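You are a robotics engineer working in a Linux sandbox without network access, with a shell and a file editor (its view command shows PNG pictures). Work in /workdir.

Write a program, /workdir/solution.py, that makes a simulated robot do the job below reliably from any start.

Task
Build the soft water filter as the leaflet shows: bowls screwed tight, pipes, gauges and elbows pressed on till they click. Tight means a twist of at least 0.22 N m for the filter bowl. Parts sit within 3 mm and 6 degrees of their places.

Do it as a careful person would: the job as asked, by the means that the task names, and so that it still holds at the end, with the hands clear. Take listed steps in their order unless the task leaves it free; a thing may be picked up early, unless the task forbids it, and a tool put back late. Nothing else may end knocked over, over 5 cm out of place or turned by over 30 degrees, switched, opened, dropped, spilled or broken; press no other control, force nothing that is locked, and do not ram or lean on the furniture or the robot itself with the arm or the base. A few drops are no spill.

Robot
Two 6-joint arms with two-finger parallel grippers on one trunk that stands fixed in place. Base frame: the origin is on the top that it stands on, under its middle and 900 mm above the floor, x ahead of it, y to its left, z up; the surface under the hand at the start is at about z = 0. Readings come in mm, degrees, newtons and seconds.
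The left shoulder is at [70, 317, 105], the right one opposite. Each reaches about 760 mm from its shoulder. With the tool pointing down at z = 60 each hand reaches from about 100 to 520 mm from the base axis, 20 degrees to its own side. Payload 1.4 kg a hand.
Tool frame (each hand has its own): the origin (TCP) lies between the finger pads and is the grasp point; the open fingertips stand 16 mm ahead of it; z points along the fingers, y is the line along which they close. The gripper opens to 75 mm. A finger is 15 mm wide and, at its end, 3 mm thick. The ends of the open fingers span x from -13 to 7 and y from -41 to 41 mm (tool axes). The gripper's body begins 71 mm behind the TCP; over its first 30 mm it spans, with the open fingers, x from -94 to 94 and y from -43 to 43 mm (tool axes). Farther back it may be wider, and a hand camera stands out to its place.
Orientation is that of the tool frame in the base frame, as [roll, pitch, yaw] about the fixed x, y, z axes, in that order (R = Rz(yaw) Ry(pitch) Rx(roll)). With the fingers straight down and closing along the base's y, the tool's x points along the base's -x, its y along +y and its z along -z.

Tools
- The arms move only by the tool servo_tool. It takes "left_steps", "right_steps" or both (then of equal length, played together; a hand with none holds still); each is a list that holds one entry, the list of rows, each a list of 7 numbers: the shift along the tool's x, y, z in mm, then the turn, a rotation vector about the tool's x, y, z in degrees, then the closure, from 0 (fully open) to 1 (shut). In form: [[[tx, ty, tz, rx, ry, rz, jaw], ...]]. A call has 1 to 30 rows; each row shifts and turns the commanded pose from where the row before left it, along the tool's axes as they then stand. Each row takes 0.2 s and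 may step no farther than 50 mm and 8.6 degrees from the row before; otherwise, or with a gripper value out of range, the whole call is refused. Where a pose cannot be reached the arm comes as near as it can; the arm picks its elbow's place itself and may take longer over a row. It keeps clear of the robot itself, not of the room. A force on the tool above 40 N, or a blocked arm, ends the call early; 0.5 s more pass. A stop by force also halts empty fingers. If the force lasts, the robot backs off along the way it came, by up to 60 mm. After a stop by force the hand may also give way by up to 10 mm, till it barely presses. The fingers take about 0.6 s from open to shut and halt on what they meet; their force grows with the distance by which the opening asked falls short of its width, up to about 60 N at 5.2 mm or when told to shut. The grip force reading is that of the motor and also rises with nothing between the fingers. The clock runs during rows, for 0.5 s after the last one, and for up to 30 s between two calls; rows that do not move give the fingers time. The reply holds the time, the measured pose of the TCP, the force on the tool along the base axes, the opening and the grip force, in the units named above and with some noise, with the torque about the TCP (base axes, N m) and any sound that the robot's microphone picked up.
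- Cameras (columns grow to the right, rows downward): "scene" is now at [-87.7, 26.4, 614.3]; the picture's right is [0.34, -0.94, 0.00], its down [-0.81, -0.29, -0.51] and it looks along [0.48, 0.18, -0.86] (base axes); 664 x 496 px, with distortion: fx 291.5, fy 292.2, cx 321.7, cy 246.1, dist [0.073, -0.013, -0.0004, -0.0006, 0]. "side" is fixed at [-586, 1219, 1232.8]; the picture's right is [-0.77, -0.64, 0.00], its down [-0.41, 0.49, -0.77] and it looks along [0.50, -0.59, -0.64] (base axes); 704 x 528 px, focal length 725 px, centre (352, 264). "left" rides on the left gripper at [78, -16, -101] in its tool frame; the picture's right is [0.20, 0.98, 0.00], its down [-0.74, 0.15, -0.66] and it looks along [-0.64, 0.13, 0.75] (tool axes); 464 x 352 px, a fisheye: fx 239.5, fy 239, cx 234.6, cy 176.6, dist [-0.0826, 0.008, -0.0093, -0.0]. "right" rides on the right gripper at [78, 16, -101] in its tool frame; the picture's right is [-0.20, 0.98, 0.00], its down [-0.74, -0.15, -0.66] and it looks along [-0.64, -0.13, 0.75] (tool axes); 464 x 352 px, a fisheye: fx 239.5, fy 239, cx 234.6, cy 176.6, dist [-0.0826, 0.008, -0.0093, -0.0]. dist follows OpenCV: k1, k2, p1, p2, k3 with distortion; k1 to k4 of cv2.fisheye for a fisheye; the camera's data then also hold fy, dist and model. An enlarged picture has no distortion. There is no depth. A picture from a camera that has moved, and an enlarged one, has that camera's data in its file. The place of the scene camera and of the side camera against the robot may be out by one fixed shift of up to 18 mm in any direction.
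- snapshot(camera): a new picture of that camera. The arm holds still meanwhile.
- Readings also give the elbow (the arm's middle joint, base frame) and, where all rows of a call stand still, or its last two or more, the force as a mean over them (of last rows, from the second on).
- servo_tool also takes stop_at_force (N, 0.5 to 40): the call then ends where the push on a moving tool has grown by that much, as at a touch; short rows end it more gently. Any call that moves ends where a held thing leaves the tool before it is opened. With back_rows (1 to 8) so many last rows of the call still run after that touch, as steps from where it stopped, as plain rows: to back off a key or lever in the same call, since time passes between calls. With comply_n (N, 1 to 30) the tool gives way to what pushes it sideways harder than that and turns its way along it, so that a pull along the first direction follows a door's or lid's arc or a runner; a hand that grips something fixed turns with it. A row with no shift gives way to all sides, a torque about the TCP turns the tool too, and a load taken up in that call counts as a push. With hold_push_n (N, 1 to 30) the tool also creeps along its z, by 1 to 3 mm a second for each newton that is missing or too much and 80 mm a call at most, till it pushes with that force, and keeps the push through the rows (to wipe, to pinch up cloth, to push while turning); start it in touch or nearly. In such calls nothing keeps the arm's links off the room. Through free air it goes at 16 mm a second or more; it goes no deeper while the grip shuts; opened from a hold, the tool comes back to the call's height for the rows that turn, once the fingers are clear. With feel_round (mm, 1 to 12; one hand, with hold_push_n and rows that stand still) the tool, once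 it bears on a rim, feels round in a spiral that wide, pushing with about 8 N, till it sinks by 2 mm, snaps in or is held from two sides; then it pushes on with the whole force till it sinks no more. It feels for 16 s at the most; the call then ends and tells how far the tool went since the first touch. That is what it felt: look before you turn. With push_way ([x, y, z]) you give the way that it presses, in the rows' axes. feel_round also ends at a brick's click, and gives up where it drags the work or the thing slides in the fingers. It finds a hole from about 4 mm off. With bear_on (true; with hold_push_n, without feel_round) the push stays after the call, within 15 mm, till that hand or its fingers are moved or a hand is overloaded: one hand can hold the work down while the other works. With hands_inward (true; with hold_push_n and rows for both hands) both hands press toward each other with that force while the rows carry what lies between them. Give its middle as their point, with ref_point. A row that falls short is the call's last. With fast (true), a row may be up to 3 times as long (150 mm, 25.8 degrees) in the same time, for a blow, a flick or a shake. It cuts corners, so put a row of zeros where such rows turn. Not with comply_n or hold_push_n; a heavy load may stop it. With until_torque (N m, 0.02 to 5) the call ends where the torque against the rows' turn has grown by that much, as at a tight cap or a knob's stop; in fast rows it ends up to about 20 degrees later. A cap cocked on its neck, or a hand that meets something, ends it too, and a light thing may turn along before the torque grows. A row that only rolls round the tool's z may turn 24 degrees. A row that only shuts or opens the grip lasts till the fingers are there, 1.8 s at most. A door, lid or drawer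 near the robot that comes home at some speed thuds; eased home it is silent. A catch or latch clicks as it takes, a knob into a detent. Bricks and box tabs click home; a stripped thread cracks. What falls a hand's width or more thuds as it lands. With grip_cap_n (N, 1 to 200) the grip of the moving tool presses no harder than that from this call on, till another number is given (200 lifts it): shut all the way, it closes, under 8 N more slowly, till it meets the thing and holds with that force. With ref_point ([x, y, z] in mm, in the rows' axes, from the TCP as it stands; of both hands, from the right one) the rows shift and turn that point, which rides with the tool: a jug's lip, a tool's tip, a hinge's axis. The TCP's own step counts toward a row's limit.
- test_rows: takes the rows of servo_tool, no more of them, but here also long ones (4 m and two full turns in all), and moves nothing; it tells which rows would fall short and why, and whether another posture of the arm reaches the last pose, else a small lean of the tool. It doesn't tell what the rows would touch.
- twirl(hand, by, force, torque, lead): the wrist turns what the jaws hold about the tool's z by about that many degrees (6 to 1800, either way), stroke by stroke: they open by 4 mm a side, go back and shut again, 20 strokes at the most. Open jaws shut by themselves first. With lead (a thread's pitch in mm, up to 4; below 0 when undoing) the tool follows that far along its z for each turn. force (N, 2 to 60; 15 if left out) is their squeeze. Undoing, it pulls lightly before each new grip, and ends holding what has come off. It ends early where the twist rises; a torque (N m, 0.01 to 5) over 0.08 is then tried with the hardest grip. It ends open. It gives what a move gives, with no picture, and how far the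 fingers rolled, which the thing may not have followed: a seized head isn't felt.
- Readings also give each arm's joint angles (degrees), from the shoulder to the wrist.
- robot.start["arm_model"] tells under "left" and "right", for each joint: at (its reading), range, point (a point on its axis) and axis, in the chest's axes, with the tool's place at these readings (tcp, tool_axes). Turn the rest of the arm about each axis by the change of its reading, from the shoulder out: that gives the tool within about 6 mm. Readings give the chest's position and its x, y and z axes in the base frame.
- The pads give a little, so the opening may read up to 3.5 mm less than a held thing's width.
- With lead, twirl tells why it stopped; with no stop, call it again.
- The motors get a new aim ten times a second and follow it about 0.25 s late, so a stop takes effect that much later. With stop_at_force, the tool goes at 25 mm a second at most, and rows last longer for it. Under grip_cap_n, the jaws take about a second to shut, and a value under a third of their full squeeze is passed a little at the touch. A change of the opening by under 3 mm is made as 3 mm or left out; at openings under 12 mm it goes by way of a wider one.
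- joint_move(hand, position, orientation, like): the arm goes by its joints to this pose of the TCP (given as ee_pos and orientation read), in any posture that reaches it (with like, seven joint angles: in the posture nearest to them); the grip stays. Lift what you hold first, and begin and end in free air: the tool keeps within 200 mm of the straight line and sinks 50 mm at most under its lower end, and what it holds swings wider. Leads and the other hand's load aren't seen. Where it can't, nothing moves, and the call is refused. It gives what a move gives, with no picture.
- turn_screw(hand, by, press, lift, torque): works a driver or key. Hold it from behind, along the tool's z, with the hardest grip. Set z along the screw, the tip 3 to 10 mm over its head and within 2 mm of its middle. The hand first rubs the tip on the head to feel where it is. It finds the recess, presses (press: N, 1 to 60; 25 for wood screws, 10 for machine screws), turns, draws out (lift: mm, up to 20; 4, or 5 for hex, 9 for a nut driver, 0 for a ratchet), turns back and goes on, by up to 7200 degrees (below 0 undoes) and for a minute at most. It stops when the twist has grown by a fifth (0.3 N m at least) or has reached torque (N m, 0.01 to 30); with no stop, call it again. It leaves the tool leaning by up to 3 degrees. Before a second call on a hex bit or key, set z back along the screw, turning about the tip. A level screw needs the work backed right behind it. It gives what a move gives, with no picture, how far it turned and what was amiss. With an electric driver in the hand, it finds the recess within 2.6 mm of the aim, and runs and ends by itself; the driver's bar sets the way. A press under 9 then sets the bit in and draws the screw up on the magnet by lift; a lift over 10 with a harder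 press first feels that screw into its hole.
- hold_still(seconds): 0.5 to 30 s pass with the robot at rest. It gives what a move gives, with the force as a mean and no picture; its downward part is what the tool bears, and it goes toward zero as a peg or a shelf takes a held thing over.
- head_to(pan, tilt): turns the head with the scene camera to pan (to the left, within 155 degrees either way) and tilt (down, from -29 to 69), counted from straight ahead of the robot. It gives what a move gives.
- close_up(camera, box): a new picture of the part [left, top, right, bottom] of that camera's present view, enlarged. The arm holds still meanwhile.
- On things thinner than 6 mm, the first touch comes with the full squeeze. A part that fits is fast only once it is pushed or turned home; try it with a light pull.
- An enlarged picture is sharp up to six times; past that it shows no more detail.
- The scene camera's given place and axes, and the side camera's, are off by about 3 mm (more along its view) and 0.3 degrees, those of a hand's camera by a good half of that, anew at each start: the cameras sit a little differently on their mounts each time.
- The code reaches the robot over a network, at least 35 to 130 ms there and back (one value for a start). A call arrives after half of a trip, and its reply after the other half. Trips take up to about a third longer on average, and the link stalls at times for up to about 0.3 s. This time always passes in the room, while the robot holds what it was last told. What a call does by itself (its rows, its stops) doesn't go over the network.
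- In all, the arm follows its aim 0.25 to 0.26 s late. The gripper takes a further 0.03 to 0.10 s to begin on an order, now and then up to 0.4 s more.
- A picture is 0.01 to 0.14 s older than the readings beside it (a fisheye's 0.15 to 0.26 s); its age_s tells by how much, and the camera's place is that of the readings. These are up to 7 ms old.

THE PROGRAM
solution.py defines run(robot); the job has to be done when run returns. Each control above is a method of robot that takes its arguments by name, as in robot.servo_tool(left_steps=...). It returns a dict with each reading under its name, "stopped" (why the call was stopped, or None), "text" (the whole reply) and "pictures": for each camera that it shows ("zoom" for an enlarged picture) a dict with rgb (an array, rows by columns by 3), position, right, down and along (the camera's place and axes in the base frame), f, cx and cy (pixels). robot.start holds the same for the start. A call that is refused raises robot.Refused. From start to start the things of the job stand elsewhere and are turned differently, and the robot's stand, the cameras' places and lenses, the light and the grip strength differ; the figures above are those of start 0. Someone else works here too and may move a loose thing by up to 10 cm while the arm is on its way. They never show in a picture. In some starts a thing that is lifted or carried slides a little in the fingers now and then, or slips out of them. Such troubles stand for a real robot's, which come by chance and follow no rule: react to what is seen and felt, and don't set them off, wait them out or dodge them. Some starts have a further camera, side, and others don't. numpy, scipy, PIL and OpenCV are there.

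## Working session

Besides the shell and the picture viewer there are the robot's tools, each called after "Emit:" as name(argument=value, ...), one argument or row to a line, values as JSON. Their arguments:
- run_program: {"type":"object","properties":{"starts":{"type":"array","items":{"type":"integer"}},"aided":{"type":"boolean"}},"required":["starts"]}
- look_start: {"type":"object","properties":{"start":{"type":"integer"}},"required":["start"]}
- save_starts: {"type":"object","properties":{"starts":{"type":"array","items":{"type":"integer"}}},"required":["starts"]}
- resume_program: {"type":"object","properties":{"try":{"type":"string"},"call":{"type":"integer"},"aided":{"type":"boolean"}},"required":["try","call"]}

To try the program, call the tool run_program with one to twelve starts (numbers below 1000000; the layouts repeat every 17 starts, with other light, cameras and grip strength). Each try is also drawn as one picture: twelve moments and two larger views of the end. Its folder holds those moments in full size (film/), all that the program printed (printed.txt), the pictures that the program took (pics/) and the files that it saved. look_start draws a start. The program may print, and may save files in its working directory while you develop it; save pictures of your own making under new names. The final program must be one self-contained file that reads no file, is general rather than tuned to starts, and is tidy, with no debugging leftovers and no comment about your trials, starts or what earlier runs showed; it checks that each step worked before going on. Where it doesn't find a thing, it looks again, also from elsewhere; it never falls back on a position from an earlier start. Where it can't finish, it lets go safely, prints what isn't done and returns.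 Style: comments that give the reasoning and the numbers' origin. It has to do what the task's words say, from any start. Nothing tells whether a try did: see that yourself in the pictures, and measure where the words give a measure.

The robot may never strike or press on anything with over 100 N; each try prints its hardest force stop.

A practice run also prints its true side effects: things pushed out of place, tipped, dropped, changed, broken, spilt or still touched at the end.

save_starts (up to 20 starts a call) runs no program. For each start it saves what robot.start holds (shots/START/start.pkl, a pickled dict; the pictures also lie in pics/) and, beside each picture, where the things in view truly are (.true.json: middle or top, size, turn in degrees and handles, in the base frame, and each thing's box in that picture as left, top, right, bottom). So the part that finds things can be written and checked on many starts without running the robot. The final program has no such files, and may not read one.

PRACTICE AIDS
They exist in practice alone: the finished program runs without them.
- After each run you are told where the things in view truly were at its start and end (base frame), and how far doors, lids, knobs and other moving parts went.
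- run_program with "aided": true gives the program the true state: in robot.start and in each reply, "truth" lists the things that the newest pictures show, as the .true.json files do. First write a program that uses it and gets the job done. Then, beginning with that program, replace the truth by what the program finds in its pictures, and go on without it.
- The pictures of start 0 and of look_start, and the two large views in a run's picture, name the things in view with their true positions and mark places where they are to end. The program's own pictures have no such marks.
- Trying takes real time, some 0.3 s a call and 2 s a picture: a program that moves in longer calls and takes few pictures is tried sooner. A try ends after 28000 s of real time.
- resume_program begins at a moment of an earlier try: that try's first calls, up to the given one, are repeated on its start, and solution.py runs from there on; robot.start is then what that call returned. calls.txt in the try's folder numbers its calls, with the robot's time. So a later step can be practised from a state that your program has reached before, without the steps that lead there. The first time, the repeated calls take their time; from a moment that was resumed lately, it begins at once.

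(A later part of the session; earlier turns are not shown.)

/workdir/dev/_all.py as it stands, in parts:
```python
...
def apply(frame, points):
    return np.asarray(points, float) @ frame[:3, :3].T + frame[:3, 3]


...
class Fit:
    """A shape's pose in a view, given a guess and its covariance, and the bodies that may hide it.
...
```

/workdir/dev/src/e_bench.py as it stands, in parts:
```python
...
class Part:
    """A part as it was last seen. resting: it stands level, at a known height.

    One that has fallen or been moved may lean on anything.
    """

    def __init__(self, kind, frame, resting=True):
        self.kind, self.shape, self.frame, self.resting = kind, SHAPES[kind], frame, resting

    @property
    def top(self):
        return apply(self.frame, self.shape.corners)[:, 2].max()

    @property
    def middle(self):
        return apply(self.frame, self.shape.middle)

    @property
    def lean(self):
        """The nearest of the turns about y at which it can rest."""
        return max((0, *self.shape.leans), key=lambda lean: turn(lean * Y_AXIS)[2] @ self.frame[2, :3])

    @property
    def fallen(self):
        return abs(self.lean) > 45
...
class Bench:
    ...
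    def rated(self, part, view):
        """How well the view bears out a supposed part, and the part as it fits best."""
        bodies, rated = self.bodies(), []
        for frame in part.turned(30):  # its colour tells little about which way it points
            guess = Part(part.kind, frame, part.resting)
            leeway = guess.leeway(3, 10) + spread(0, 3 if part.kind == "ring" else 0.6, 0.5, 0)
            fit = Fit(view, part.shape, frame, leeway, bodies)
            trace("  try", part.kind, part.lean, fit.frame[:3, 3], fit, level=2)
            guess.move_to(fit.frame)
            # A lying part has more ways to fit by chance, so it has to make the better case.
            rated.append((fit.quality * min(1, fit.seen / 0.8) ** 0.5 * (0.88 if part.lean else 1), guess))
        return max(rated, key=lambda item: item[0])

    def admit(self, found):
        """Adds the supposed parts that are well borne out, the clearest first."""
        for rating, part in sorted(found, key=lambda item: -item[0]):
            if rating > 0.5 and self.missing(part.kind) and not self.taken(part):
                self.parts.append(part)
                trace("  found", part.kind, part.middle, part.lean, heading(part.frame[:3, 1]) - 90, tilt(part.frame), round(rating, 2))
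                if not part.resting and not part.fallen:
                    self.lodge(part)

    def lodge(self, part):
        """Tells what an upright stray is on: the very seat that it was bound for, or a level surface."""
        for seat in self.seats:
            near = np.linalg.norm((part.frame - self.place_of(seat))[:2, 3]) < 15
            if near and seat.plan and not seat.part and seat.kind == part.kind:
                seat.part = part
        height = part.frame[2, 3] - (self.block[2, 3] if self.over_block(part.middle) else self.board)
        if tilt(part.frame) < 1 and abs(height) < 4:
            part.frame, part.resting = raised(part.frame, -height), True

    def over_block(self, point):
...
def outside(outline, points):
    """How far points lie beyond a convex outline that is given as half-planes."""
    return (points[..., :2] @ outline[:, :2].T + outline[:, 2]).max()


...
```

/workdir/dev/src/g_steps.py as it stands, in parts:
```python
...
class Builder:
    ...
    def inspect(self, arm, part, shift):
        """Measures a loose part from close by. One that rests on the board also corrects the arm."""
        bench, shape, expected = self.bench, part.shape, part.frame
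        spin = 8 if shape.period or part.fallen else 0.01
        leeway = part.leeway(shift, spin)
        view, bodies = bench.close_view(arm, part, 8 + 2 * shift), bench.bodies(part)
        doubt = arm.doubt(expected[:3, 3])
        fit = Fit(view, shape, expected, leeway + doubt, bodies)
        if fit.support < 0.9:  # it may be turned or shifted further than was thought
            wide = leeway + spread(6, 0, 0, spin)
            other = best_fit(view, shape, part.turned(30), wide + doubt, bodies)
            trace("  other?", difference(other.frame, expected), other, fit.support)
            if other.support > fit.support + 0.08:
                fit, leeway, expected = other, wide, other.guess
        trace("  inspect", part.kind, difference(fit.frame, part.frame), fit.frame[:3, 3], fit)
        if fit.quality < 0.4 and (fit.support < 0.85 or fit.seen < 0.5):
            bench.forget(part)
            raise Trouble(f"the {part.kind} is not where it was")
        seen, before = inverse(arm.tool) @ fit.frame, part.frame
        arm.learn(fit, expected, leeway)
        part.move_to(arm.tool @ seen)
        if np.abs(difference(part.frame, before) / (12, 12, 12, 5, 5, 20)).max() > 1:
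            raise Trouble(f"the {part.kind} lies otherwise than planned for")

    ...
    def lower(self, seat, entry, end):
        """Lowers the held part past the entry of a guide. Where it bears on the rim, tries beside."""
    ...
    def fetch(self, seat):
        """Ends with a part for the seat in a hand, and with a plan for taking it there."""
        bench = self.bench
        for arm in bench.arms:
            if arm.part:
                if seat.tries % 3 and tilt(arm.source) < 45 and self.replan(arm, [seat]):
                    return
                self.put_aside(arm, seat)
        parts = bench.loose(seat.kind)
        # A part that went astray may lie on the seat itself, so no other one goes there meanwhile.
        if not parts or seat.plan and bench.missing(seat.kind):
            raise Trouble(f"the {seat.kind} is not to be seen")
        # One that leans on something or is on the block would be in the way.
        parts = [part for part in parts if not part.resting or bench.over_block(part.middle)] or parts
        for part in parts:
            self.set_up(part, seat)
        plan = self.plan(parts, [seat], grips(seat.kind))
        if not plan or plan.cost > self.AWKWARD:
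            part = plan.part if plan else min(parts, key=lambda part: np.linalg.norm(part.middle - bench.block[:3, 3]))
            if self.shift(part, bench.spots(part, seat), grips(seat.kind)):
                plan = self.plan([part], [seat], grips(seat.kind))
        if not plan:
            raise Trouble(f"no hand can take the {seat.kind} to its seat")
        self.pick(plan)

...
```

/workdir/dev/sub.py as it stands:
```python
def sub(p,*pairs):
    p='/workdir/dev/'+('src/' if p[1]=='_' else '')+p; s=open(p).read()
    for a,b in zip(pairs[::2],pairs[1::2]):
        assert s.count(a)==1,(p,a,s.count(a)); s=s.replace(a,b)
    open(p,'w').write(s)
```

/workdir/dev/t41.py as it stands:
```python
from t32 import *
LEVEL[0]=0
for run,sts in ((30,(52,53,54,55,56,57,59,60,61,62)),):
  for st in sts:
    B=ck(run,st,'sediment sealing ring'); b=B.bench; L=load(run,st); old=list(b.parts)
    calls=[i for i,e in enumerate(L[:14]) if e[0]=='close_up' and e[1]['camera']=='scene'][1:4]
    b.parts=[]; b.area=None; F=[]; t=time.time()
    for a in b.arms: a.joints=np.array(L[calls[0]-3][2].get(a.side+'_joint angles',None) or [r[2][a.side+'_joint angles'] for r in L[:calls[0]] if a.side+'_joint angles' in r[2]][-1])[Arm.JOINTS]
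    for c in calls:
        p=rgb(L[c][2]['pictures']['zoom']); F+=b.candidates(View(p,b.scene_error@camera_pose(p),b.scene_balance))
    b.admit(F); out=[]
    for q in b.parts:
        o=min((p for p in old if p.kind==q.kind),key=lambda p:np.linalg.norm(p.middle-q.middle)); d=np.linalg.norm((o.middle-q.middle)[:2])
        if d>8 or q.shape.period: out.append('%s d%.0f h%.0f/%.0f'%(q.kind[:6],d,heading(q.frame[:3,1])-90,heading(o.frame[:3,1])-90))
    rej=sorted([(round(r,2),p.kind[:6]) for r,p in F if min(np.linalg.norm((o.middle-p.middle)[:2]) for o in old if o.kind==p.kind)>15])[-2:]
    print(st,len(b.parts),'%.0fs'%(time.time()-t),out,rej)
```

```bash
cd /workdir; cat dev/src/a_head.py dev/src/c_vision.py; cat dev/t45.py; cat dev/e12.py; cat dev/wrap.py
```

```text
"""Builds the soft water filter in the order of its leaflet.

Lengths are in mm, angles in degrees, forces in N and torques in N m.
"""
import itertools
import re

import cv2
import numpy as np
from scipy.spatial import ConvexHull

# ---------------------------------------------------------------------------
# Poses (4 x 4 matrices)
# ---------------------------------------------------------------------------

X_AXIS, Y_AXIS, UP = np.eye(3)
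RAD = np.pi / 180


def turn(vector):
    """The rotation matrix of a rotation vector."""
    return cv2.Rodrigues(np.asarray(vector, float) * RAD)[0]


def angle_vector(rotation):
    """The rotation vector of a rotation matrix."""
    return cv2.Rodrigues(np.ascontiguousarray(rotation))[0].ravel() / RAD


def pose(place=(0, 0, 0), rotation=None):
    result = np.eye(4)
    result[:3, 3] = place
    if rotation is not None:
        result[:3, :3] = rotation
    return result


def inverse(frame):
    return pose(-frame[:3, :3].T @ frame[:3, 3], frame[:3, :3].T)


def apply(frame, points):
    return np.asarray(points, float) @ frame[:3, :3].T + frame[:3, 3]


def nudged(frame, step):
    """The frame shifted by step[:3] and turned about its origin by step[3:], in outer axes."""
    return pose(frame[:3, 3] + step[:3], turn(step[3:]) @ frame[:3, :3])


def difference(frame, start):
    """The step that nudges start into frame."""
    return np.r_[frame[:3, 3] - start[:3, 3], angle_vector(frame[:3, :3] @ start[:3, :3].T)]


def raised(frame, height):
    return pose(frame[:3, 3] + height * UP, frame[:3, :3])


def unit(vectors):
    return vectors / (np.linalg.norm(vectors, axis=-1, keepdims=True) + 1e-12)


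def heading(vector):
    return np.arctan2(vector[1], vector[0]) / RAD


def tilt(frame):
    """The angle between the frame's z and the vertical."""
    return np.arccos(np.clip(frame[2, 2], -1, 1)) / RAD


def facing(frame):
    """The turn about the vertical that gives y the heading of the frame's y."""
    return turn((heading(frame[:3, 1]) - 90) * UP)


def spun(frame, angle):
    """The frame turned about its own z."""
    return frame @ pose(rotation=turn(angle * UP))


def lever(arm):
    """Carries a step of a rigid body from one point to another that lies `arm` away."""
    result = np.eye(6)
    result[:3, 3:] = np.cross(np.eye(3), arm).T * RAD
    return result


def spread(shift, height, lean, spin):
    """The covariance of a pose: sideways, upward, tilt and turn about the vertical."""
    return np.diag(np.square([shift, shift, height, lean, lean, spin], dtype=float))


# ---------------------------------------------------------------------------
# Vision: fitting a shape's outline to pictures
# ---------------------------------------------------------------------------

# Colours once the block is balanced to grey: the middle and half the range of log(R/G),
# the same of log(B/G), and the least and the most brightness (0 to 255).
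COLOURS = {
    "red": (1.0, 0.3, -0.3, 0.2, 25, 255),
    "orange": (0.53, 0.15, -0.76, 0.28, 45, 255),
    "brass": (0.38, 0.2, -0.6, 0.35, 20, 255),
    "green": (-0.7, 0.35, -0.64, 0.25, 25, 255),
    "blue": (-0.52, 0.35, 0.57, 0.2, 35, 255),
    "navy": (-0.33, 0.22, 0.33, 0.15, 12, 110),
    "glass": (0, 0.2, 0, 0.25, 30, 190),
    "white": (0.02, 0.07, -0.03, 0.09, 110, 255),
    "grey": (0, 0.05, 0.02, 0.07, 40, 160),
    "black": (0.02, 0.12, -0.01, 0.12, 0, 45),
    "board": (0.2, 0.13, -0.22, 0.17, 15, 170),
    "steel": (0.12, 0.2, -0.15, 0.25, 35, 255),
}


def likeness(rgb, colour):
    """How well pixels match a colour, from 0 to 1."""
    red, red_range, blue, blue_range, least, most = COLOURS[colour]
    logs = np.log(np.maximum(rgb, 0) + 8)  # the 8 calms the noise of dark pixels
    level = np.log(np.maximum(rgb, 0).mean(-1) + 8)
    dim = np.maximum(np.log(least + 8) - level, level - np.log(most + 8)).clip(min=0)
    off = (((logs[..., 0] - logs[..., 1] - red) / red_range) ** 2
           + ((logs[..., 2] - logs[..., 1] - blue) / blue_range) ** 2 + (dim / 0.15) ** 2)
    return 1 / (1 + (off / 2) ** 2)


def sample(image, pixels):
    """Reads an image at a two-dimensional array of pixel positions."""
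    pixels = pixels.astype(np.float32)
    return cv2.remap(image, pixels[..., 0], pixels[..., 1], cv2.INTER_LINEAR,
                     borderMode=cv2.BORDER_REPLICATE)


def camera_pose(picture):
    """The camera's pose as the robot reports it (its axes come rounded)."""
    left, _, right = np.linalg.svd(np.array([picture[k] for k in ("right", "down", "along")]).T)
    return pose(picture["position"], left @ right)


class View:
    """A picture together with the best estimate of its camera's pose."""

    def __init__(self, picture, frame, balance=1.0):
        self.picture, self.frame, self.balance = picture, frame, balance
        self.image = cv2.GaussianBlur((picture["rgb"] * balance).astype(np.float32), (0, 0), 0.8)
        self.size = np.array(self.image.shape[1::-1])

    def project(self, points):
        data = self.picture
        x, y, z = np.moveaxis(apply(inverse(self.frame), points), -1, 0)
        if data.get("model") == "fisheye":
            radius = np.hypot(x, y) + 1e-9
            angle = np.arctan2(radius, z).clip(max=1.35)  # the polynomial folds back further out
            scale = angle * np.polyval([*data["dist"][::-1], 1], angle ** 2) / radius
            x, y = x * scale, y * scale
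        else:
            x, y = x / np.maximum(z, 1), y / np.maximum(z, 1)
            if "dist" in data:
                k1, k2, p1, p2, k3 = data["dist"]
                square = np.minimum(x * x + y * y, 3)
                scale = 1 + square * (k1 + square * (k2 + square * k3))
                x, y = (x * scale + 2 * p1 * x * y + p2 * (square + 2 * x * x),
                        y * scale + 2 * p2 * x * y + p1 * (square + 2 * y * y))
        pixels = np.stack([data["f"] * x + data["cx"], data.get("fy", data["f"]) * y + data["cy"]], -1)
        return pixels - 0.5  # the camera's data count from the first pixel's corner

    def shows(self, points, border=4):
        pixels = self.project(points)
        ahead = unit(points - self.frame[:3, 3]) @ self.frame[:3, 2]
        # The fisheye's image circle ends 60 degrees off its axis.
        return ((pixels > border) & (pixels < self.size - border)).all(-1) & (ahead > 0.52)


def hidden(eye, points, bodies, margin=1.5):
    """Which points lie behind any of the (pose, solids) pairs."""
    result = np.zeros(len(points), bool)
    for frame, solids in bodies:
        back = np.linalg.inv(frame)
        local_eye, local = apply(back, eye), apply(back, points)
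        for solid in solids:
            result |= solid.hides(local_eye, local, margin)
    return result


class Outline:
    """A shape's visible edge samples in one view, and how they move with its pose."""

    def __init__(self, view, frame, rows):
        rows = rows[view.shows(apply(frame, rows[:, :3]))]
        self.view, self.rows, self.colours = view, rows, rows[:, 9].astype(int)
        points = apply(frame, rows[:, :3])
        self.pixels = view.project(points)
        slope = np.stack([view.project(points + 0.1 * axis) - self.pixels for axis in np.eye(3)], -1) * 10
        along = np.einsum("nij,nj->ni", slope, rows[:, 3:6] @ frame[:3, :3].T)
        outward = np.einsum("nij,nj->ni", slope, rows[:, 6:9] @ frame[:3, :3].T)
        normals = unit(along[:, ::-1] * (-1, 1))
        self.normals = normals * np.sign((normals * outward).sum(1, keepdims=True))
        self.scale = np.linalg.norm(slope, axis=(1, 2)) / np.sqrt(2)  # pixels per mm
        self.motion = np.concatenate([slope, np.cross((points - frame[:3, 3])[:, None], slope) * RAD], -1)

    def match(self, rgb):
        """The likeness of readings (one row a sample) to each sample's own colour."""
        result = np.zeros(rgb.shape[:-1])
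        for number in np.unique(self.colours):
            chosen = self.colours == number
            result[chosen] = likeness(rgb[chosen], list(COLOURS)[number])
        return result

    def rough_step(self, covariance):
        """The step within the covariance that best lays the outline over edges of its colours.

        Each sample scores a grid of shifts once; thousands of poses then cost one look-up each.
        """
        view, half = self.view, 16
        drift = np.sqrt(np.einsum("nij,jk,nik->n", self.motion, covariance, self.motion) / 2)
        cell = max(1.0, 3 * np.median(drift) / half)
        image = cv2.GaussianBlur(view.image, (0, 0), 0.6 * cell)
        grid = np.stack(np.meshgrid(*[np.arange(-half, half + 1)] * 2, indexing="ij"), -1).reshape(-1, 2)
        keep = slice(None, None, len(self.pixels) // 250 + 1)
        part = self.subset(keep)
        places = part.pixels[:, None] + cell * grid
        across = max(2, 1.5 * cell) * part.normals[:, None]
        inner, outer = sample(image, places - across), sample(image, places + across)
        contrast = np.linalg.norm(inner - outer, axis=-1)
        inside, outside = part.match(inner), part.match(outer)
        scores = contrast / (contrast + 25) * (0.3 + 0.7 * inside) + 0.5 * (inside - outside)
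        root, random = np.linalg.cholesky(covariance), np.random.default_rng(0)
        motion = part.motion @ root / cell
        tries, rows = random.normal(0, 1.3, (3000, 6)), np.arange(len(scores))
        for width in (0.5, 0.3, 0.2, 0.1, 0.05):
            cells = np.rint(np.tensordot(tries, motion, (1, 2))).astype(int).clip(-half, half) + half
            merit = scores[rows, cells[..., 0] * (2 * half + 1) + cells[..., 1]].mean(1)
            best = tries[np.argsort(0.004 * (tries ** 2).sum(1) - merit)[:15]]
            tries = np.vstack([best, np.repeat(best, 60, 0) + random.normal(0, width, (900, 6))])
        return root @ best[0]

    def subset(self, chosen):
        part = object.__new__(Outline)
        part.__dict__ = {name: value if name == "view" else value[chosen]
                         for name, value in self.__dict__.items()}
        return part

    def nearest_edges(self, reach):
        """For each sample the best edge within reach (mm): offset (pixels), weight, colour match."""
        reach = np.maximum(reach * self.scale, 1.6)[:, None]
        half = 2 * int(reach.max() + 4)
        offsets = np.arange(-half, half + 1) / 2
        rgb = sample(self.view.image, self.pixels[:, None] + offsets[:, None] * self.normals[:, None])
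        contrast = np.linalg.norm(np.roll(rgb, 2, 1) - np.roll(rgb, -2, 1), axis=-1)
        inside = np.roll(self.match(rgb), 5, 1)
        before, after = np.roll(contrast, 1, 1), np.roll(contrast, -1, 1)
        peak = (contrast >= before) & (contrast > after) & (np.abs(offsets) <= reach)
        # A contrast of 6 levels over two pixels is the least that stands out from the grain.
        merit = peak * (contrast > 6) * contrast / (contrast + 20) * (0.3 + 0.7 * inside)
        best = (np.arange(len(rgb)), (merit * np.exp(-(offsets / reach) ** 2)).argmax(1))
        bend = np.minimum(before - 2 * contrast + after, -1e-6)[best]
        offset = offsets[best[1]] + 0.5 * np.clip((before - after)[best] / (2 * bend), -0.5, 0.5)
        return offset, np.minimum(1, 2 * merit[best]), inside[:, half]


class Fit:
    """A shape's pose in a view, given a guess and its covariance, and the bodies that may hide it.

    frame, covariance: the result. information: what the picture alone tells.
    support: the share of the visible outline that lies on edges; colour: that has its colour;
    seen: the share of the outline that is visible at all.
    """

    def __init__(self, view, shape, guess, covariance, bodies=(), rough=True):
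        self.view, self.shape, self.guess, self.bodies = view, shape, guess, bodies
        self.frame, self.covariance, self.information = guess, covariance, np.zeros((6, 6))
        self.support = self.colour = self.seen = self.quality = self.count = 0
        line = self.outline()
        if not line:
            return
        if rough:
            self.frame = nudged(guess, line.rough_step(covariance))
        for reach in (3, 2, 1.2, 0.8, 0.6):
            line = self.outline()
            if not line:
                return
            offset, weight, colour = line.nearest_edges(reach)
            motion, scale = np.einsum("ni,nij->nj", line.normals, line.motion), line.scale
            # An edge is placed to 0.3 pixels, the model to 0.1 mm. Neighbours err alike, so all
            # the samples together count as no more than 40. Blur can also swell the whole outline,
            # which would pass for nearness: that swelling is a seventh unknown.
            noise = np.hypot(0.3, 0.1 * scale)
            motion = np.c_[motion, 0.5 * noise]
            prior = np.eye(7)
            prior[:6, :6] = np.linalg.inv(covariance)
            trust = weight * min(1, 40 / len(weight)) / noise ** 2
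            strayed, step = np.r_[difference(self.frame, guess), 0], np.zeros(7)
            for width in np.array([0.6, 0.4, 0.25, 0.25]) * reach:
                share = trust / (1 + ((offset - motion @ step) / np.maximum(width * scale, noise)) ** 2) ** 2
                normal = motion.T * share @ motion + prior
                step = np.linalg.solve(normal, motion.T * share @ offset - prior @ strayed)
            self.frame = nudged(self.frame, step[:6])
        self.covariance = np.linalg.inv(normal)[:6, :6]
        self.information = np.linalg.inv(self.covariance) - prior[:6, :6]
        on_edge = (weight > 0.15) & (np.abs(offset - motion @ step) < np.maximum(0.9, 0.35 * scale))
        self.support, self.colour, self.count = on_edge.mean(), colour.mean(), on_edge.sum()
        self.quality = self.support * (0.3 + 0.7 * self.colour) * min(1, self.seen / 0.5)

    def outline(self):
        """The visible outline at the present pose, or None if it is too short to go by."""
        eye = self.view.frame[:3, 3]
        rows = self.shape.outline(apply(inverse(self.frame), eye))
        visible = rows[~hidden(eye, apply(self.frame, rows[:, :3]), self.bodies)]
        line = Outline(self.view, self.frame, visible)
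        self.seen = len(line.rows) / len(rows)
        return line if len(line.rows) >= 12 else None


def best_fit(view, shape, guesses, covariance, bodies):
    """The best supported of the fits from several guesses; one that shows little counts less."""
    return max((Fit(view, shape, guess, covariance, bodies) for guess in guesses),
               key=lambda fit: fit.support * min(1, fit.count / 30))


class Ground:
    """A view laid onto level planes, so that a shape's colour can be sought everywhere at once."""

    def __init__(self, view, low, high, cell=2.0):
        self.view, self.cell, self.pixels, self.layers = view, cell, {}, {}
        self.grid = np.stack(np.meshgrid(np.arange(low[0], high[0], cell), np.arange(low[1], high[1], cell),
                                         [0], indexing="ij"), -1)[:, :, 0]
        self.image = cv2.GaussianBlur(view.image, (0, 0), 0.8)
        self.matches = {}

    def layer(self, height, colour):
        """The likeness to a colour of what is seen in line with each cell."""
        height = 3 * round(height / 3)
        if height not in self.pixels:
            points = self.grid + height * UP
            self.pixels[height] = self.view.project(points).astype(np.float32), self.view.shows(points, 1)
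        if colour not in self.matches:
            self.matches[colour] = likeness(self.image, colour).astype(np.float32)
        if (height, colour) not in self.layers:
            pixels, shown = self.pixels[height]
            self.layers[height, colour] = sample(self.matches[colour], pixels) * shown
        return self.layers[height, colour]

    def spots(self, colour, core, rests, size):
        """Poses at which a shape's core has its colour and the surroundings don't, best first.

        rests: its possible poses at x = y = 0. size: the width of the surroundings.
        """
        best, which = np.zeros(self.grid.shape[:2], np.float32), np.zeros(self.grid.shape[:2], int)
        for number, rest in enumerate(rests):
            score = sum(np.roll(self.layer(z, colour), (-round(x / self.cell), -round(y / self.cell)), (0, 1))
                        for x, y, z in apply(rest, core)) / len(core)
            score = cv2.blur(score, (3, 3)) - 0.8 * cv2.blur(score, (int(size / self.cell),) * 2)
            which[score > best] = number
            best = np.maximum(best, score)
        apart = np.ones((int(size / self.cell / 4) * 2 + 1,) * 2)
        cells = np.argwhere((best == cv2.dilate(best, apart)) & (best > 0.22))
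        cells = sorted(map(tuple, cells), key=lambda cell: -best[cell])
        return [pose(self.grid[cell]) @ rests[which[cell]] for cell in cells]


SHAPES = {
    "ring": make_ring(),
    "sediment cartridge": make_cartridge("white"),
    "carbon cartridge": make_cartridge("black"),
    "resin cartridge": make_cartridge("orange"),
    "bowl": make_bowl(),
    "link pipe": make_link(),
    "gauge": make_gauge(),
    "inlet elbow": make_elbow("blue"),
    "outlet elbow": make_elbow("green"),
}
BLOCK, FINGERTIPS = BlockShape(), Fingertips()



from lib import *
for st,cs in ((1,(58,64)),(11,(58,64)),(6,(297,302,313))):
    L=load(33,st); F=fits(33,st,L); import t32
    B=t32.ck(33,st,'sediment sealing ring')
    for c in cs:
        f=[f for f in F if f.call==c][-1]; v=f.views[0]; cam=L[c][1]['camera']; v=View(v.picture,v.frame,B.bench.arms[cam=='right'].balance)
        print(st,c,f.text[-32:])
        for k,rough in ((1,True),(1,False),(1/4,True),(1/9,True),(1/25,True)):
            g=Fit(v,f.shape,f.guess,f.prior*k,f.bodies,rough); h=Fit(v,f.shape,g.frame,f.prior,f.bodies,False); print('    %.2f'%k,rough,difference(g.frame,f.guess),g,'|',difference(h.frame,f.guess),h)
# drops every part once, about 110 mm into its carry
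Builder.ATTEMPTS=6
DROP=[None]; DONE=set(); RNG=[None]
_send=Arm.send
def send(s,rows,lag,**o):
    hit=False
    if DROP[0] is not None and s.part:
        rows=[list(r) for r in rows]
        for r in rows:
            DROP[0]-=np.linalg.norm(r[:3])
            if DROP[0]<0: r[6]=max(0,1-(s.grip.width+12)/75); hit=True
    _send(s,rows,lag,**o)
    if hit: DROP[0]=None; trace('DROPPED',s.part.kind); raise Trouble('dropped')
Arm.send=send
_carry=Builder.carry
def carry(s,seat):
    if not isinstance(seat,Spot) and seat.name not in DONE and WHICH(seat):
        DONE.add(seat.name); DROP[0]=RNG[0].uniform(60,220)
    _carry(s,seat); DROP[0]=None
Builder.carry=carry
WHICH=lambda seat: RNG[0].random()<(0.15 if seat.kind=='bowl' else 0.35 if 'cartridge' in seat.kind else 0.5)
def screw(s,seat): seat.fast=True
Builder.screw=screw
_review=Builder.review
def review(s,seat,arm):
    h=_review(s,seat,arm)
    if seat.kind=='bowl': seat.part.frame=raised(s.bench.place_of(seat),h); return 0
    return h
Builder.review=review
def main(R):
    RNG[0]=np.random.default_rng(int(R.start['pictures']['scene']['rgb'].sum()))
    B=Builder(R); B.prepare()
    for seat in B.bench.seats:
        checkpoint(B,seat.name); B.work_on(seat)
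        if not seat.done: B.withdraw(); checkpoint(B,'failed '+seat.name)
        if not seat.done and any(map(B.bench.missing,SHAPES)): break
        if not seat.done:
            for p in B.bench.loose(seat.kind):
                if not p.resting: p.kind="junk"; B.bench.missing=lambda k,m=B.bench.missing,kk=seat.kind: max(0,m(k)-(k==kk))
    B.withdraw(); print('undone',[s.name for s in B.bench.seats if not s.done])

# ---- dev wrapper
import pickle, time, traceback
np.set_printoptions(precision=1,suppress=True,linewidth=220)
Fit.__str__=lambda f:'s%.2f c%.2f v%.2f q%.2f n%d'%(f.support,f.colour,f.seen,f.quality,f.count)
TR=[]; CUR=[None]; LEVEL=[1]
def trace(*a,level=1):
    R=CUR[0]; s=' '.join('%.1f'%x if isinstance(x,(float,np.floating)) and abs(x)>=1 else '%.2f'%x if isinstance(x,(float,np.floating)) else str(x) for x in a)
    if R is None:
        if level<=LEVEL[0]: print(s)
        return
    TR.append(('%4d '%(len(R.log)-1))+('~' if level>1 else ' ')+s)
    for x in a:
        if isinstance(x,Fit): R.fits.append((len(R.log)-1,s,[(R.index.get(id(v.picture)),v.frame) for v in [x.view]],next((k for k,v in SHAPES.items() if v is x.shape),'block' if x.shape is BLOCK else 'tips'),x.frame,x.guess,x.prior,[(fr,next((k for k,v in ALLSOL().items() if v is so),'palm')) for fr,so in x.bodies]))
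def ALLSOL(): return {**{k:v.solids for k,v in SHAPES.items()},'block':BLOCK.solids,'finger':FINGER_SOLIDS}
_init=Fit.__init__
def _finit(s,views,shape,guess,covariance,*a,**k): s.prior=covariance; _init(s,views,shape,guess,covariance,*a,**k)
Fit.__init__=_finit
class Logger:
    def __init__(s,robot): s._r=robot; s.start=robot.start; s.Refused=robot.Refused; s.log=[('start',{},robot.start,{})]; s.fits=[]; s.index={}; CUR[0]=s
    def __getattr__(s,name):
        def f(**k):
            r=getattr(s._r,name)(**k); s.log.append((name,k,r,{}))
            for c,p in r.get('pictures',{}).items(): s.index[id(p)]=(len(s.log)-1,c)
            extra=[l for l in r['text'].split('\n') if not l.startswith(('left_','right_','chest','head pan','clock','left joints','right joints')) and 'times; it has' not in l and l!='taken']
            if extra or r.get('stopped'): trace('   !',name,r.get('stopped'),extra)
            return r
        return f
    def note(s,**k): s.log[-1][3].update(k)
    def save(s):
        for e in s.log:
            for p in e[2].get('pictures',{}).values():
                if 'rgb' in p: p['png']=cv2.imencode('.jpg',p.pop('rgb'),[cv2.IMWRITE_JPEG_QUALITY,97,cv2.IMWRITE_JPEG_SAMPLING_FACTOR,cv2.IMWRITE_JPEG_SAMPLING_FACTOR_444])[1]
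        pickle.dump(s.log,open('log.pkl','wb')); pickle.dump(s.fits,open('fits.pkl','wb')); open('trace.txt','w').write('\n'.join(TR)+'\n')
_print=print
def print(*a):
    _print(*a)
    if CUR[0]: trace('#',*a)
_run=globals().get('run')
def run(robot):
    R=Logger(robot); t=time.process_time()
    try: (globals().get('main') or _run)(R)
    except Exception: traceback.print_exc(); trace(traceback.format_exc())
    _print('cpu %.0f'%(time.process_time()-t)); R.save()
import io
def _named(): return {**{'s_'+k:v for k,v in SHAPES.items()},'BLOCK':BLOCK}
def checkpoint(B,tag,*extra):
    R=CUR[0]; ids={id(v):k for k,v in _named().items()}; ids[id(R)]='robot'; ids[id(R.start)]='start'
    ids.update({id(v):'c_'+k for k,v in globals().items() if isinstance(v,type) and v.__module__==__name__})
    class P(pickle.Pickler):
        def persistent_id(s,o): return ids.get(id(o)) or ('img' if isinstance(o,np.ndarray) and o.size>100000 and o.ndim==3 else None)
    n=len(R.log)-1+getattr(R,'_first',0) if '_first' in R.__dict__ else len(R.log)-1
    P(open('ck_%s.pkl'%tag.replace(' ','_'),'wb')).dump((n,B,*extra)); trace('  checkpoint',tag,n)
def restore(R,run,tag):
    import glob
    class U(pickle.Unpickler):
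        def persistent_load(s,k): return R if k=='robot' else R.start if k=='start' else np.zeros((352,464,3),np.uint8) if k=='img' else globals()[k[2:]] if k[:2]=='c_' else _named()[k]
    o=U(open(glob.glob('/workdir/runs/%s/ck_%s.pkl'%(run,tag.replace(' ','_')))[0],'rb')).load(); R._first=o[0]; return o[1] if len(o)==2 else o[1:]
```

```bash
cd /workdir/dev; cp -r src src_ctx10; cat > /tmp/ed.py <<'EOF'
from sub import sub
sub('e_bench.py',
'''    @property
    def middle(self):
        return apply(self.frame, self.shape.middle)
''','''    @property
    def bottom(self):
        return apply(self.frame, self.shape.skin)[:, 2].min()

    @property
    def middle(self):
        return apply(self.frame, self.shape.middle)
''',
'''            # A lying part has more ways to fit by chance, so it has to make the better case.
            rated.append((fit.quality * min(1, fit.seen / 0.8) ** 0.5 * (0.88 if part.lean else 1), guess))
''','''            # A lying part has more ways to fit by chance, so it has to make the better case.
            rating = fit.quality * min(1, fit.seen / 0.8) ** 0.5 * (0.88 if part.lean else 1)
            rated.append((0 if self.sunk(guess) else rating, guess))
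''',
'''    def admit(self, found):''','''    def sunk(self, part):
        """Whether a supposed part would reach into the board, or beyond the kit into the top, 9 mm lower."""
        return self.begun and part.bottom < self.board - (6 if outside(self.kit, part.middle) < 0 else 15)

    def admit(self, found):''',
'''        """Tells what an upright stray is on: the very seat that it was bound for, or a level surface."""
''','''        """An upright stray may have dropped onto the very seat that it was bound for."""
''',
'''                seat.part = part
        height =''','''                seat.part = part

    def ground(self, part):
        """A stray that is level and at the height of the board or the block rests there."""
        height =''')
sub('g_steps.py',
'''        # One that leans on something or is on the block would be in the way.
''','''        for part in parts:
            if not part.resting:
                bench.ground(part)
        # One that leans on something or is on the block would be in the way.
''',
'''        if fit.support < 0.9:  # it may be turned''','''        if fit.support < 0.9:  # the rough search may have leapt to other edges
            near = [Fit(view, shape, start, leeway + doubt, bodies, rough=False) for start in (expected, fit.frame)]
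            fit = max(fit, *near, key=lambda fit: fit.support)
        if fit.support < 0.9:  # it may be turned''')
EOF
PYTHONPATH=. python3 /tmp/ed.py; cat src/d_arm.py
```

```text
# ---------------------------------------------------------------------------
# The arms
# ---------------------------------------------------------------------------

class Trouble(Exception):
    """A step did not go as meant; the caller may look again and repeat it."""


def hand_pose(place, yaw, pitch):
    """Fingers down, leaning by pitch toward the heading yaw; the camera is on the near side."""
    return pose(place, turn(yaw * UP) @ turn(-pitch * Y_AXIS) @ np.diag([-1., 1, -1]))


class Arm:
    """One arm: its kinematics, how its readings err, and its motion.

    The readings are up to 6 degrees off, so a Kalman filter learns from the hand camera's views
    of the block: six joint offsets, the sag of three joints, the place of the base, and a rest
    that only holds near the posture in which it was seen.
    """

    JOINTS = [0, 1, 3, 4, 5, 6]  # the third of the seven readings is a placeholder
    OFFSETS, SAG, BASE, REST = slice(0, 6), slice(6, 9), slice(9, 15), slice(15, 24)
    PRIOR = np.array([1.5, 1.5, 1.5, 2.5, 2.5, 2.5, 0.15, 0.2, 1, 12, 12, 12, 0.4, 0.4, 0.1,
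                      0.1, 0.1, 0.1, 0.15, 0.15, 0.15, 0.4, 0.4, 0.4])
    # From pressing on the block: N m per degree, and the degrees that friction holds a joint back.
    STIFFNESS = np.array([1.4, 1.4, 1.4, 0.175, 0.175, 0.175])
    FRICTION = np.array([0.18, 0.46, 0.5, 0.33, 0.3, 0.27])
    FULL_OPENING = 75.0

    def __init__(self, robot, side):
        self.robot, self.side = robot, side
        model, chest = robot.start["arm_model"][side], np.array(robot.start["chest position"])
        self.rest_joints = np.array(model["at"])[self.JOINTS]
        # The robot keeps each joint 1.5 degrees inside its range.
        self.limits = np.array(model["range"])[self.JOINTS] + (1.7, -1.7)
        self.limits[2, 0] = max(self.limits[2, 0], 20)  # a straighter elbow is hard to steer
        self.pivots = np.array(model["point"])[self.JOINTS] + chest
        self.axes = unit(np.array(model["axis"])[self.JOINTS])
        left, _, right = np.linalg.svd(np.array(model["tool_axes"]).T)
        self.rest_tool = pose(model["tcp"] + chest, left @ right)
        self.base = self.pivots[0] * (1, 1, 0)
        self.lens = robot.start["pictures"][side]
        self.read_mount = self.mount = inverse(self.rest_tool) @ camera_pose(self.lens)
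        self.errors, self.covariance = np.zeros(len(self.PRIOR)), np.diag(self.PRIOR ** 2)
        self.joints, self.lag = self.rest_joints, np.zeros(6)  # lag: commanded less read angles
        self.opening, self.balance, self.clicks = self.FULL_OPENING, np.ones(3), 0
        self.reading, self.parked = robot.start, False
        self.part = self.grip = self.held = None  # what the fingers hold, how, and its pose in the tool
        self.source = None  # its pose when they took it

    # ----- kinematics

    def chain(self, joints):
        """The tool's pose, and the joints' pivots and axes."""
        frame, pivots, axes = np.eye(4), [], []
        for pivot, axis, angle in zip(self.pivots, self.axes, joints - self.rest_joints):
            pivots.append(apply(frame, pivot))
            axes.append(frame[:3, :3] @ axis)
            rotation = turn(axis * angle)
            frame = frame @ pose(pivot - rotation @ pivot, rotation)
        return frame @ self.rest_tool, np.array(pivots), np.array(axes)

    @staticmethod
    def jacobian(point, pivots, axes):
        return np.vstack([np.cross(axes, point - pivots).T * RAD, axes.T])

    def loads(self, joints):
        """Rough gravity torques; the filter learns their scale."""
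        tool, pivots, axes = self.chain(joints)
        centres = np.array([pivots[1:3].mean(0), pivots[2:4].mean(0), pivots[3], pivots[4],
                            apply(tool, (-40, 0, -110))])
        weights = np.outer([0.009, 0.009, 0.004, 0.004, 0.007], -UP)  # N, scaled from mm to m
        return np.array([np.cross(centres[j - 1:] - pivots[j], weights[j - 1:]).sum(0) @ axes[j]
                         for j in (1, 2, 3)])

    def corrections(self, joints):
        """What to add to the read angles, and the frame in which the arm then stands."""
        rest, base = self.errors[self.REST], self.errors[self.BASE]
        angles = self.errors[self.OFFSETS] + rest[:6]
        angles[1:4] += self.errors[self.SAG] * self.loads(joints)
        return angles, nudged(pose(self.base), base + np.r_[rest[6:], 0, 0, 0]) @ pose(-self.base)

    def tool_at(self, joints):
        angles, stand = self.corrections(joints)
        return stand @ self.chain(joints + angles)[0]

    @property
    def tool(self):
        """Where the tool truly is, as far as is known."""
        return self.tool_at(self.joints)

    def nearest(self, goal, seed=None, firmness=4.0, margin=0.0):
        """The readings within the joints' limits that bring the tool nearest to the goal.

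        A degree of its turn counts as `firmness` mm.
        """
        if seed is None:  # a bent arm that faces the goal
            seed = np.array([0, 15, 90, 60, 90, 0.])
            ahead = heading(self.chain(seed)[0][:3, 3] - self.base)
            seed[0] = (heading(goal[:3, 3] - self.base) - ahead) * self.axes[0, 2]
        low, high = self.limits[:, 0] + margin, self.limits[:, 1] - margin
        joints, weights = seed.clip(low, high), np.repeat([1, firmness], 3)
        for _ in range(2):
            angles, stand = self.corrections(joints)
            aim = inverse(stand) @ goal
            for _ in range(15):
                tool, pivots, axes = self.chain(joints + angles)
                miss = difference(aim, tool) * weights
                slope = self.jacobian(tool[:3, 3], pivots, axes) * weights[:, None]
                for _ in range(3):
                    step = np.linalg.solve(slope.T @ slope + 0.002 * np.eye(6), slope.T @ miss)
                    stuck = ((joints <= low) & (step < 0)) | ((joints >= high) & (step > 0))
                    if not stuck.any():
                        break
                    slope[:, stuck] = 0
                joints = (joints + step * 30 / max(30, np.abs(step).max())).clip(low, high)
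                if np.abs(step).max() < 0.05:
                    break
        return joints

    def room(self, joints):
        """Degrees to the nearest joint limit."""
        return np.minimum(joints - self.limits[:, 0], self.limits[:, 1] - joints).min()

    def foot_gap(self, joints):
        """How far the hand is from where the robot stops it, lest it meet its own arm.

        By test_rows, the camera's body keeps 64 mm from the upper arm and stays over or beside
        the foot's plate, and the fingers keep 140 mm from the foot's axis.
        """
        tool, (_, shoulder, elbow, *_), _ = self.chain(joints)
        camera = apply(tool, self.read_mount[:3, 3] + (3, 0, -11))
        upward = unit(elbow - shoulder)
        beside = camera - shoulder - max(0, (camera - shoulder) @ upward) * upward
        return min(np.linalg.norm(beside) - 64, max(np.linalg.norm((camera - self.base)[:2]) - 130, camera[2] - 70),
                   np.linalg.norm((tool[:3, 3] - self.base)[:2]) - 140)

    def solve(self, goal, seed=None):
        """The readings at which the tool is truly at the goal, or None."""
        joints = self.nearest(goal, seed)
        return joints if np.abs(difference(goal, self.tool_at(joints))).max() < 0.5 else None

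    def stretch(self, joints, force, point):
        """How far to aim past the joints' angles to push down with a force at a point of the tool.

        Where the robot would refuse that aim, the push leans outward, by up to 12 degrees.
        """
        tool, pivots, axes = self.chain(joints)
        slope = self.jacobian(apply(tool, point), pivots, axes)[:3] * 1e-3 / RAD / self.STIFFNESS
        for lean in np.linspace(0, 0.21, 8):
            stretch = force * (lean * unit((tool[:3, 3] - self.base) * (1, 1, 0)) - UP) @ slope
            if not force or self.foot_gap(joints + stretch) > 10:
                break
        return stretch

    # ----- what the camera teaches

    def sensitivity(self, point):
        """How the hand's pose about a point depends on each error."""
        angles, stand = self.corrections(self.joints)
        _, pivots, axes = self.chain(self.joints + angles)
        slope = self.jacobian(point, apply(stand, pivots), axes @ stand[:3, :3].T)
        return np.hstack([slope, slope[:, 1:4] * self.loads(self.joints), lever(point - self.base),
                          slope, np.eye(6)[:, :3]])

    def doubt(self, point):
        """The covariance of the hand's pose about a point."""
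        slope = self.sensitivity(point)
        return slope @ self.covariance @ slope.T

    def slack(self, slide, swivel):
        """The covariance of what is held, which may slide and swivel between the pads."""
        tool = self.tool
        axes = lever((tool @ self.held)[:3, 3] - apply(tool, (0, 0, 10))) @ np.kron(np.eye(2), tool[:3, :3])
        return axes @ np.diag(np.square([slide, 0.6, slide, 1, swivel, 1 + swivel / 5])) @ axes.T

    def learn(self, fit, true_frame, leeway=0.0):
        """Corrects the errors by a fit of something whose pose is known to within a covariance."""
        slope = self.sensitivity(true_frame[:3, 3])
        doubt = slope @ self.covariance @ slope.T + leeway
        gain = self.covariance @ slope.T @ np.linalg.inv(doubt)
        self.errors = self.errors + gain @ difference(true_frame, fit.frame)
        left = np.linalg.inv(np.linalg.inv(doubt) + fit.information)
        self.covariance = self.covariance - gain @ (doubt - left) @ gain.T

    def take_reading(self, tool, joints):
        """Sharpens joint readings (to 0.1 degree) by the tool's pose (to 0.1 mm)."""
        guess, pivots, axes = self.chain(joints)
        weights = np.array([0.5, 0.5, 0.5, 1, 1, 1])
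        slope = self.jacobian(guess[:3, 3], pivots, axes) * weights[:, None]
        joints = joints + np.linalg.solve(slope.T @ slope + 0.3 * np.eye(6),
                                          slope.T @ (difference(tool, guess) * weights))
        moved = joints - self.joints
        keep = np.ones(len(self.errors))
        keep[self.REST] = np.exp(-np.abs(moved).max() / 15 - 0.02)
        self.errors = self.errors * keep
        self.covariance = self.covariance * np.outer(keep, keep) + np.diag((1 - keep ** 2) * self.PRIOR ** 2)
        self.joints, self.lag = joints, self.lag - moved

    def view(self, points=None, border=0.0):
        """A view from the hand: the whole picture, or one enlarged to just hold the points."""
        for _ in range(3):
            before = self.tool
            picture = take_picture(self.robot, self.side, View(self.lens, before @ self.mount), points, border)
            self.take_reading(camera_pose(picture) @ inverse(self.read_mount), self.joints)
            # A picture is older than its reading, so it only counts once the arm has stopped creeping.
            if np.linalg.norm((self.tool - before)[:3, 3]) < 1.2:
                break
        return View(picture, self.tool @ self.mount, self.balance)

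    def find_mount(self):
        """Corrects the camera's given place, some 2 mm off, by the open fingers."""
        view = View(self.view(apply(self.tool, FINGERTIPS.rows[:, :3]), 10).picture, self.read_mount)
        fit = Fit(view, FINGERTIPS, np.eye(4), spread(2, 2.5, 0.05, 0.05))
        trace("  mount", fit.frame[:3, 3], fit)
        if fit.support > 0.6:
            self.mount = inverse(fit.frame) @ self.read_mount

    # ----- motion

    @property
    def width(self):
        return self.reading[self.side + "_width"]

    @property
    def twist(self):
        """The torque on the tool about the vertical."""
        return self.reading[self.side + "_wrist_torque"][2]

    def send(self, rows, lag, **options):
        """Plays rows, which leave the command `lag` beyond the present joint readings."""
        try:
            reply = self.robot.servo_tool(**{self.side + "_steps": [rows]}, **options)
        except self.robot.Refused as refusal:
            raise Trouble(f"the {self.side} arm refused a move: {refusal}")
        roll, pitch, yaw = reply[self.side + "_orientation"]
        rotation = turn(yaw * UP) @ turn(pitch * Y_AXIS) @ turn(roll * X_AXIS)
        self.reading, self.lag = reply, lag
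        self.clicks += "snap" in reply["text"] or "click" in reply["text"]
        self.take_reading(pose(reply[self.side + "_ee_pos"], rotation),
                          np.array(reply[self.side + "_joint angles"])[self.JOINTS])
        if "commanded pose is now the measured one" in reply["text"]:
            self.lag = np.zeros(6)
        short = max(map(float, re.findall(r"short by ([\d.]+) mm", reply["text"])), default=0)
        if reply["stopped"] or short > 6:
            raise Trouble(f"the {self.side} arm was stopped: {reply['stopped'] or 'out of reach'}")

    def command(self, aims, pause=0):
        """Plays commanded joint angles, one set a row, and then rests for some rows."""
        closure = 1 - self.opening / self.FULL_OPENING
        rows = [self.joints + self.lag]
        for aim in [*aims, *[aims[-1]] * pause]:
            # A row may be 50 mm and 8.6 degrees long.
            step = difference(self.chain(aim)[0], self.chain(rows[-1])[0])
            count = int(max(np.linalg.norm(step[:3]) / 45, np.linalg.norm(step[3:]) / 8)) + 1
            rows += list(np.linspace(rows[-1], aim, count + 1)[1:])
        for first in range(0, len(rows) - 1, 30):
            batch = rows[first:first + 31]
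            frames = [self.chain(aim)[0] for aim in batch]
            steps = [inverse(before) @ after for before, after in zip(frames, frames[1:])]
            self.send([[*step[:3, 3].tolist(), *angle_vector(step[:3, :3]).tolist(), closure] for step in steps],
                      batch[-1] - self.joints)

    def follow(self, path, speed=25.0, stretch=0.0, pause=2, free=False):
        """Moves along a list of joint readings, at most `speed` mm a row, easing in and out.

        Each joint is aimed past its goal by its friction, and by the stretch of a push.
        The pause lets the arm settle, since a picture is up to 0.26 s old.
        free: nothing is touched on the way.
        """
        path = np.array([self.joints, *path])
        frames = [self.chain(joints)[0] for joints in path]
        steps = np.array([difference(after, before) for before, after in zip(frames, frames[1:])])
        sizes = np.maximum(np.linalg.norm(steps[:, :3], axis=1), 5 * np.linalg.norm(steps[:, 3:], axis=1))
        marks = np.r_[0, np.cumsum(sizes + 1e-6)]
        strain = self.lag - self.lag.clip(-self.FRICTION, self.FRICTION)
        count = int(np.ceil(1.5 * marks[-1] / speed + np.abs(stretch - strain).max() / 2))
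        shares = np.linspace(0, 1, count + 1)
        shares = shares ** 2 * (3 - 2 * shares)
        goals = np.array([np.interp(shares * marks[-1], marks, column) for column in path.T]).T
        drag, aims = np.zeros(6), []
        for share, before, goal in zip(shares[1:], goals, goals[1:]):
            # A joint stops within 0.15 degrees of its goal, so one that is within 0.1 is left at rest.
            drag = (drag + (goal - before) / 0.1).clip(-1, 1)
            aims.append(goal + drag * self.FRICTION + (1 - share) * strain + share * stretch)
        self.command(np.clip(aims, self.limits[:, 0], self.limits[:, 1]), pause)
        if free:
            # The lag is a sum over all rows so far, and drifts. In free air it is known: a joint
            # that has just slid lags by its friction, and one that sticks by no more.
            slid = (self.joints - path[0]) * drag > 0.1
            known = np.where(slid, np.sign(drag) * self.FRICTION, self.lag.clip(-self.FRICTION, self.FRICTION))
            self.lag = self.lag + np.where(slid, 0.2, 0.5) * (known - self.lag).clip(-1, 1)

    def line(self, goal):
        """Joint readings along the straight way to a pose, as far as the limits let the arm follow."""
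        step = difference(goal, self.tool)
        count = int(max(np.linalg.norm(step[:3]) / 12, np.linalg.norm(step[3:]) / 5)) + 1
        path = [self.joints]
        for number in range(1, count + 1):
            path.append(self.nearest(nudged(self.tool, step * number / count), path[-1], 1, 0.7))
        return path[1:]

    def move(self, goal, speed=20.0, force=0.0, free=False):
        """One straight move, ending in a downward push along the axis of what is held."""
        path = self.line(goal)
        point = np.zeros(3) if self.held is None else self.held[:3, 3]
        self.follow(path, speed, self.stretch(path[-1], force, point), free=free)

    def settle(self, goal, tolerance=0.7, tries=5):
        """Moves to a pose, and corrects till the mouth of what is held is over its place."""
        point = np.eye(4) if self.held is None else self.held
        for number in range(1, tries + 4):
            self.move(goal, 12, free=True)
            miss = difference(goal @ point, self.tool @ point)
            if np.linalg.norm(miss * (1, 1, 0.5, 0.4, 0.4, 0.4)) < tolerance:
                return
            if number >= tries and np.linalg.norm(miss[:3]) < 4:
                return
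        raise Trouble(f"the {self.side} hand does not get to its place")

    def set_fingers(self, opening, force=200):
        self.opening = float(np.clip(opening, 0, self.FULL_OPENING))
        row = [0.] * 6 + [1 - self.opening / self.FULL_OPENING]
        self.send([row] * 4, self.lag, grip_cap_n=force)


def take_picture(robot, camera, whole, points=None, border=0.0):
    """A snapshot, or a close-up of the points and a border (mm); `whole` is the camera's view."""
    if points is None:
        return robot.snapshot(camera=camera)["pictures"][camera]
    pixels = whole.project(points)
    scale = whole.picture["f"] / np.linalg.norm(points - whole.frame[:3, 3], axis=1).min()
    low, high = pixels.min(0) - border * scale, pixels.max(0) + border * scale
    half = np.maximum(high - low, whole.size.max() / 6) / 2  # no sharper beyond six times
    middle = ((low + high) / 2).clip(20, whole.size - 20)
    corners = np.r_[(middle - half).clip(min=0), (middle + half).clip(max=whole.size)]
    return robot.close_up(camera=camera, box=corners.round().astype(int).tolist())["pictures"]["zoom"]
```

```bash
cd /workdir/dev; grep -n "Ground\b\|\.ground(" src/*.py; sed -i 's/def ground(self, part):/def level_out(self, part):/; ' src/e_bench.py; sed -i 's/bench.ground(part)/bench.level_out(part)/' src/g_steps.py; ./b.sh e8.py; python3 t41.py 2>&1 | tail -20
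```

```text
src/c_vision.py:227:class Ground:
src/e_bench.py:197:        spots = Ground(view, (50, -650), (750, 800), cell=5).spots("white", BLOCK.core, rests, 300)[:6]
src/e_bench.py:274:        ground = Ground(view, self.block[:2, 3] - (240, 620), self.block[:2, 3] + (260, 620))
src/g_steps.py:394:                bench.ground(part)
52 13 25s ['outlet d0 h-179/-178', 'link p d0 h-180/0', 'link p d0 h1/1'] [(np.float64(0.44), 'sedime'), (np.float64(0.52), 'link p')]
53 10 32s ['link p d0 h-180/-0', 'link p d0 h-180/-0', 'outlet d0 h-178/51'] [(np.float64(0.41), 'link p'), (np.float64(0.48), 'sedime')]
54 11 29s ['outlet d0 h-180/-180', 'link p d0 h0/0', 'link p d0 h-180/0'] [(np.float64(0.51), 'link p'), (np.float64(0.54), 'link p')]
55 13 30s ['link p d0 h-180/0', 'link p d0 h0/0', 'outlet d0 h-178/53'] [(np.float64(0.45), 'link p'), (np.float64(0.46), 'link p')]
56 10 27s ['link p d0 h0/0', 'outlet d0 h-178/-178', 'link p d0 h0/0'] [(np.float64(0.38), 'sedime'), (np.float64(0.4), 'link p')]
57 13 27s ['outlet d0 h-178/-178', 'link p d0 h0/-0', 'link p d0 h-0/-0'] [(np.float64(0.42), 'link p'), (np.float64(0.47), 'link p')]
59 12 21s ['outlet d0 h-178/-178', 'link p d0 h-180/-0', 'link p d0 h0/0'] [(np.float64(0.38), 'link p'), (np.float64(0.45), 'link p')]
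60 13 26s ['link p d0 h-180/1', 'link p d0 h1/0', 'outlet d0 h-178/51'] [(np.float64(0.42), 'link p'), (np.float64(0.43), 'sedime')]
61 12 20s ['outlet d0 h-180/-180', 'link p d0 h-1/-2', 'link p d0 h-1/-1'] [(np.float64(0.39), 'link p'), (np.float64(0.48), 'link p')]
62 13 23s ['outlet d0 h-179/-179', 'link p d0 h0/0', 'link p d0 h-0/-0'] [(np.float64(0.43), 'link p'), (np.float64(0.45), 'sedime')]
```

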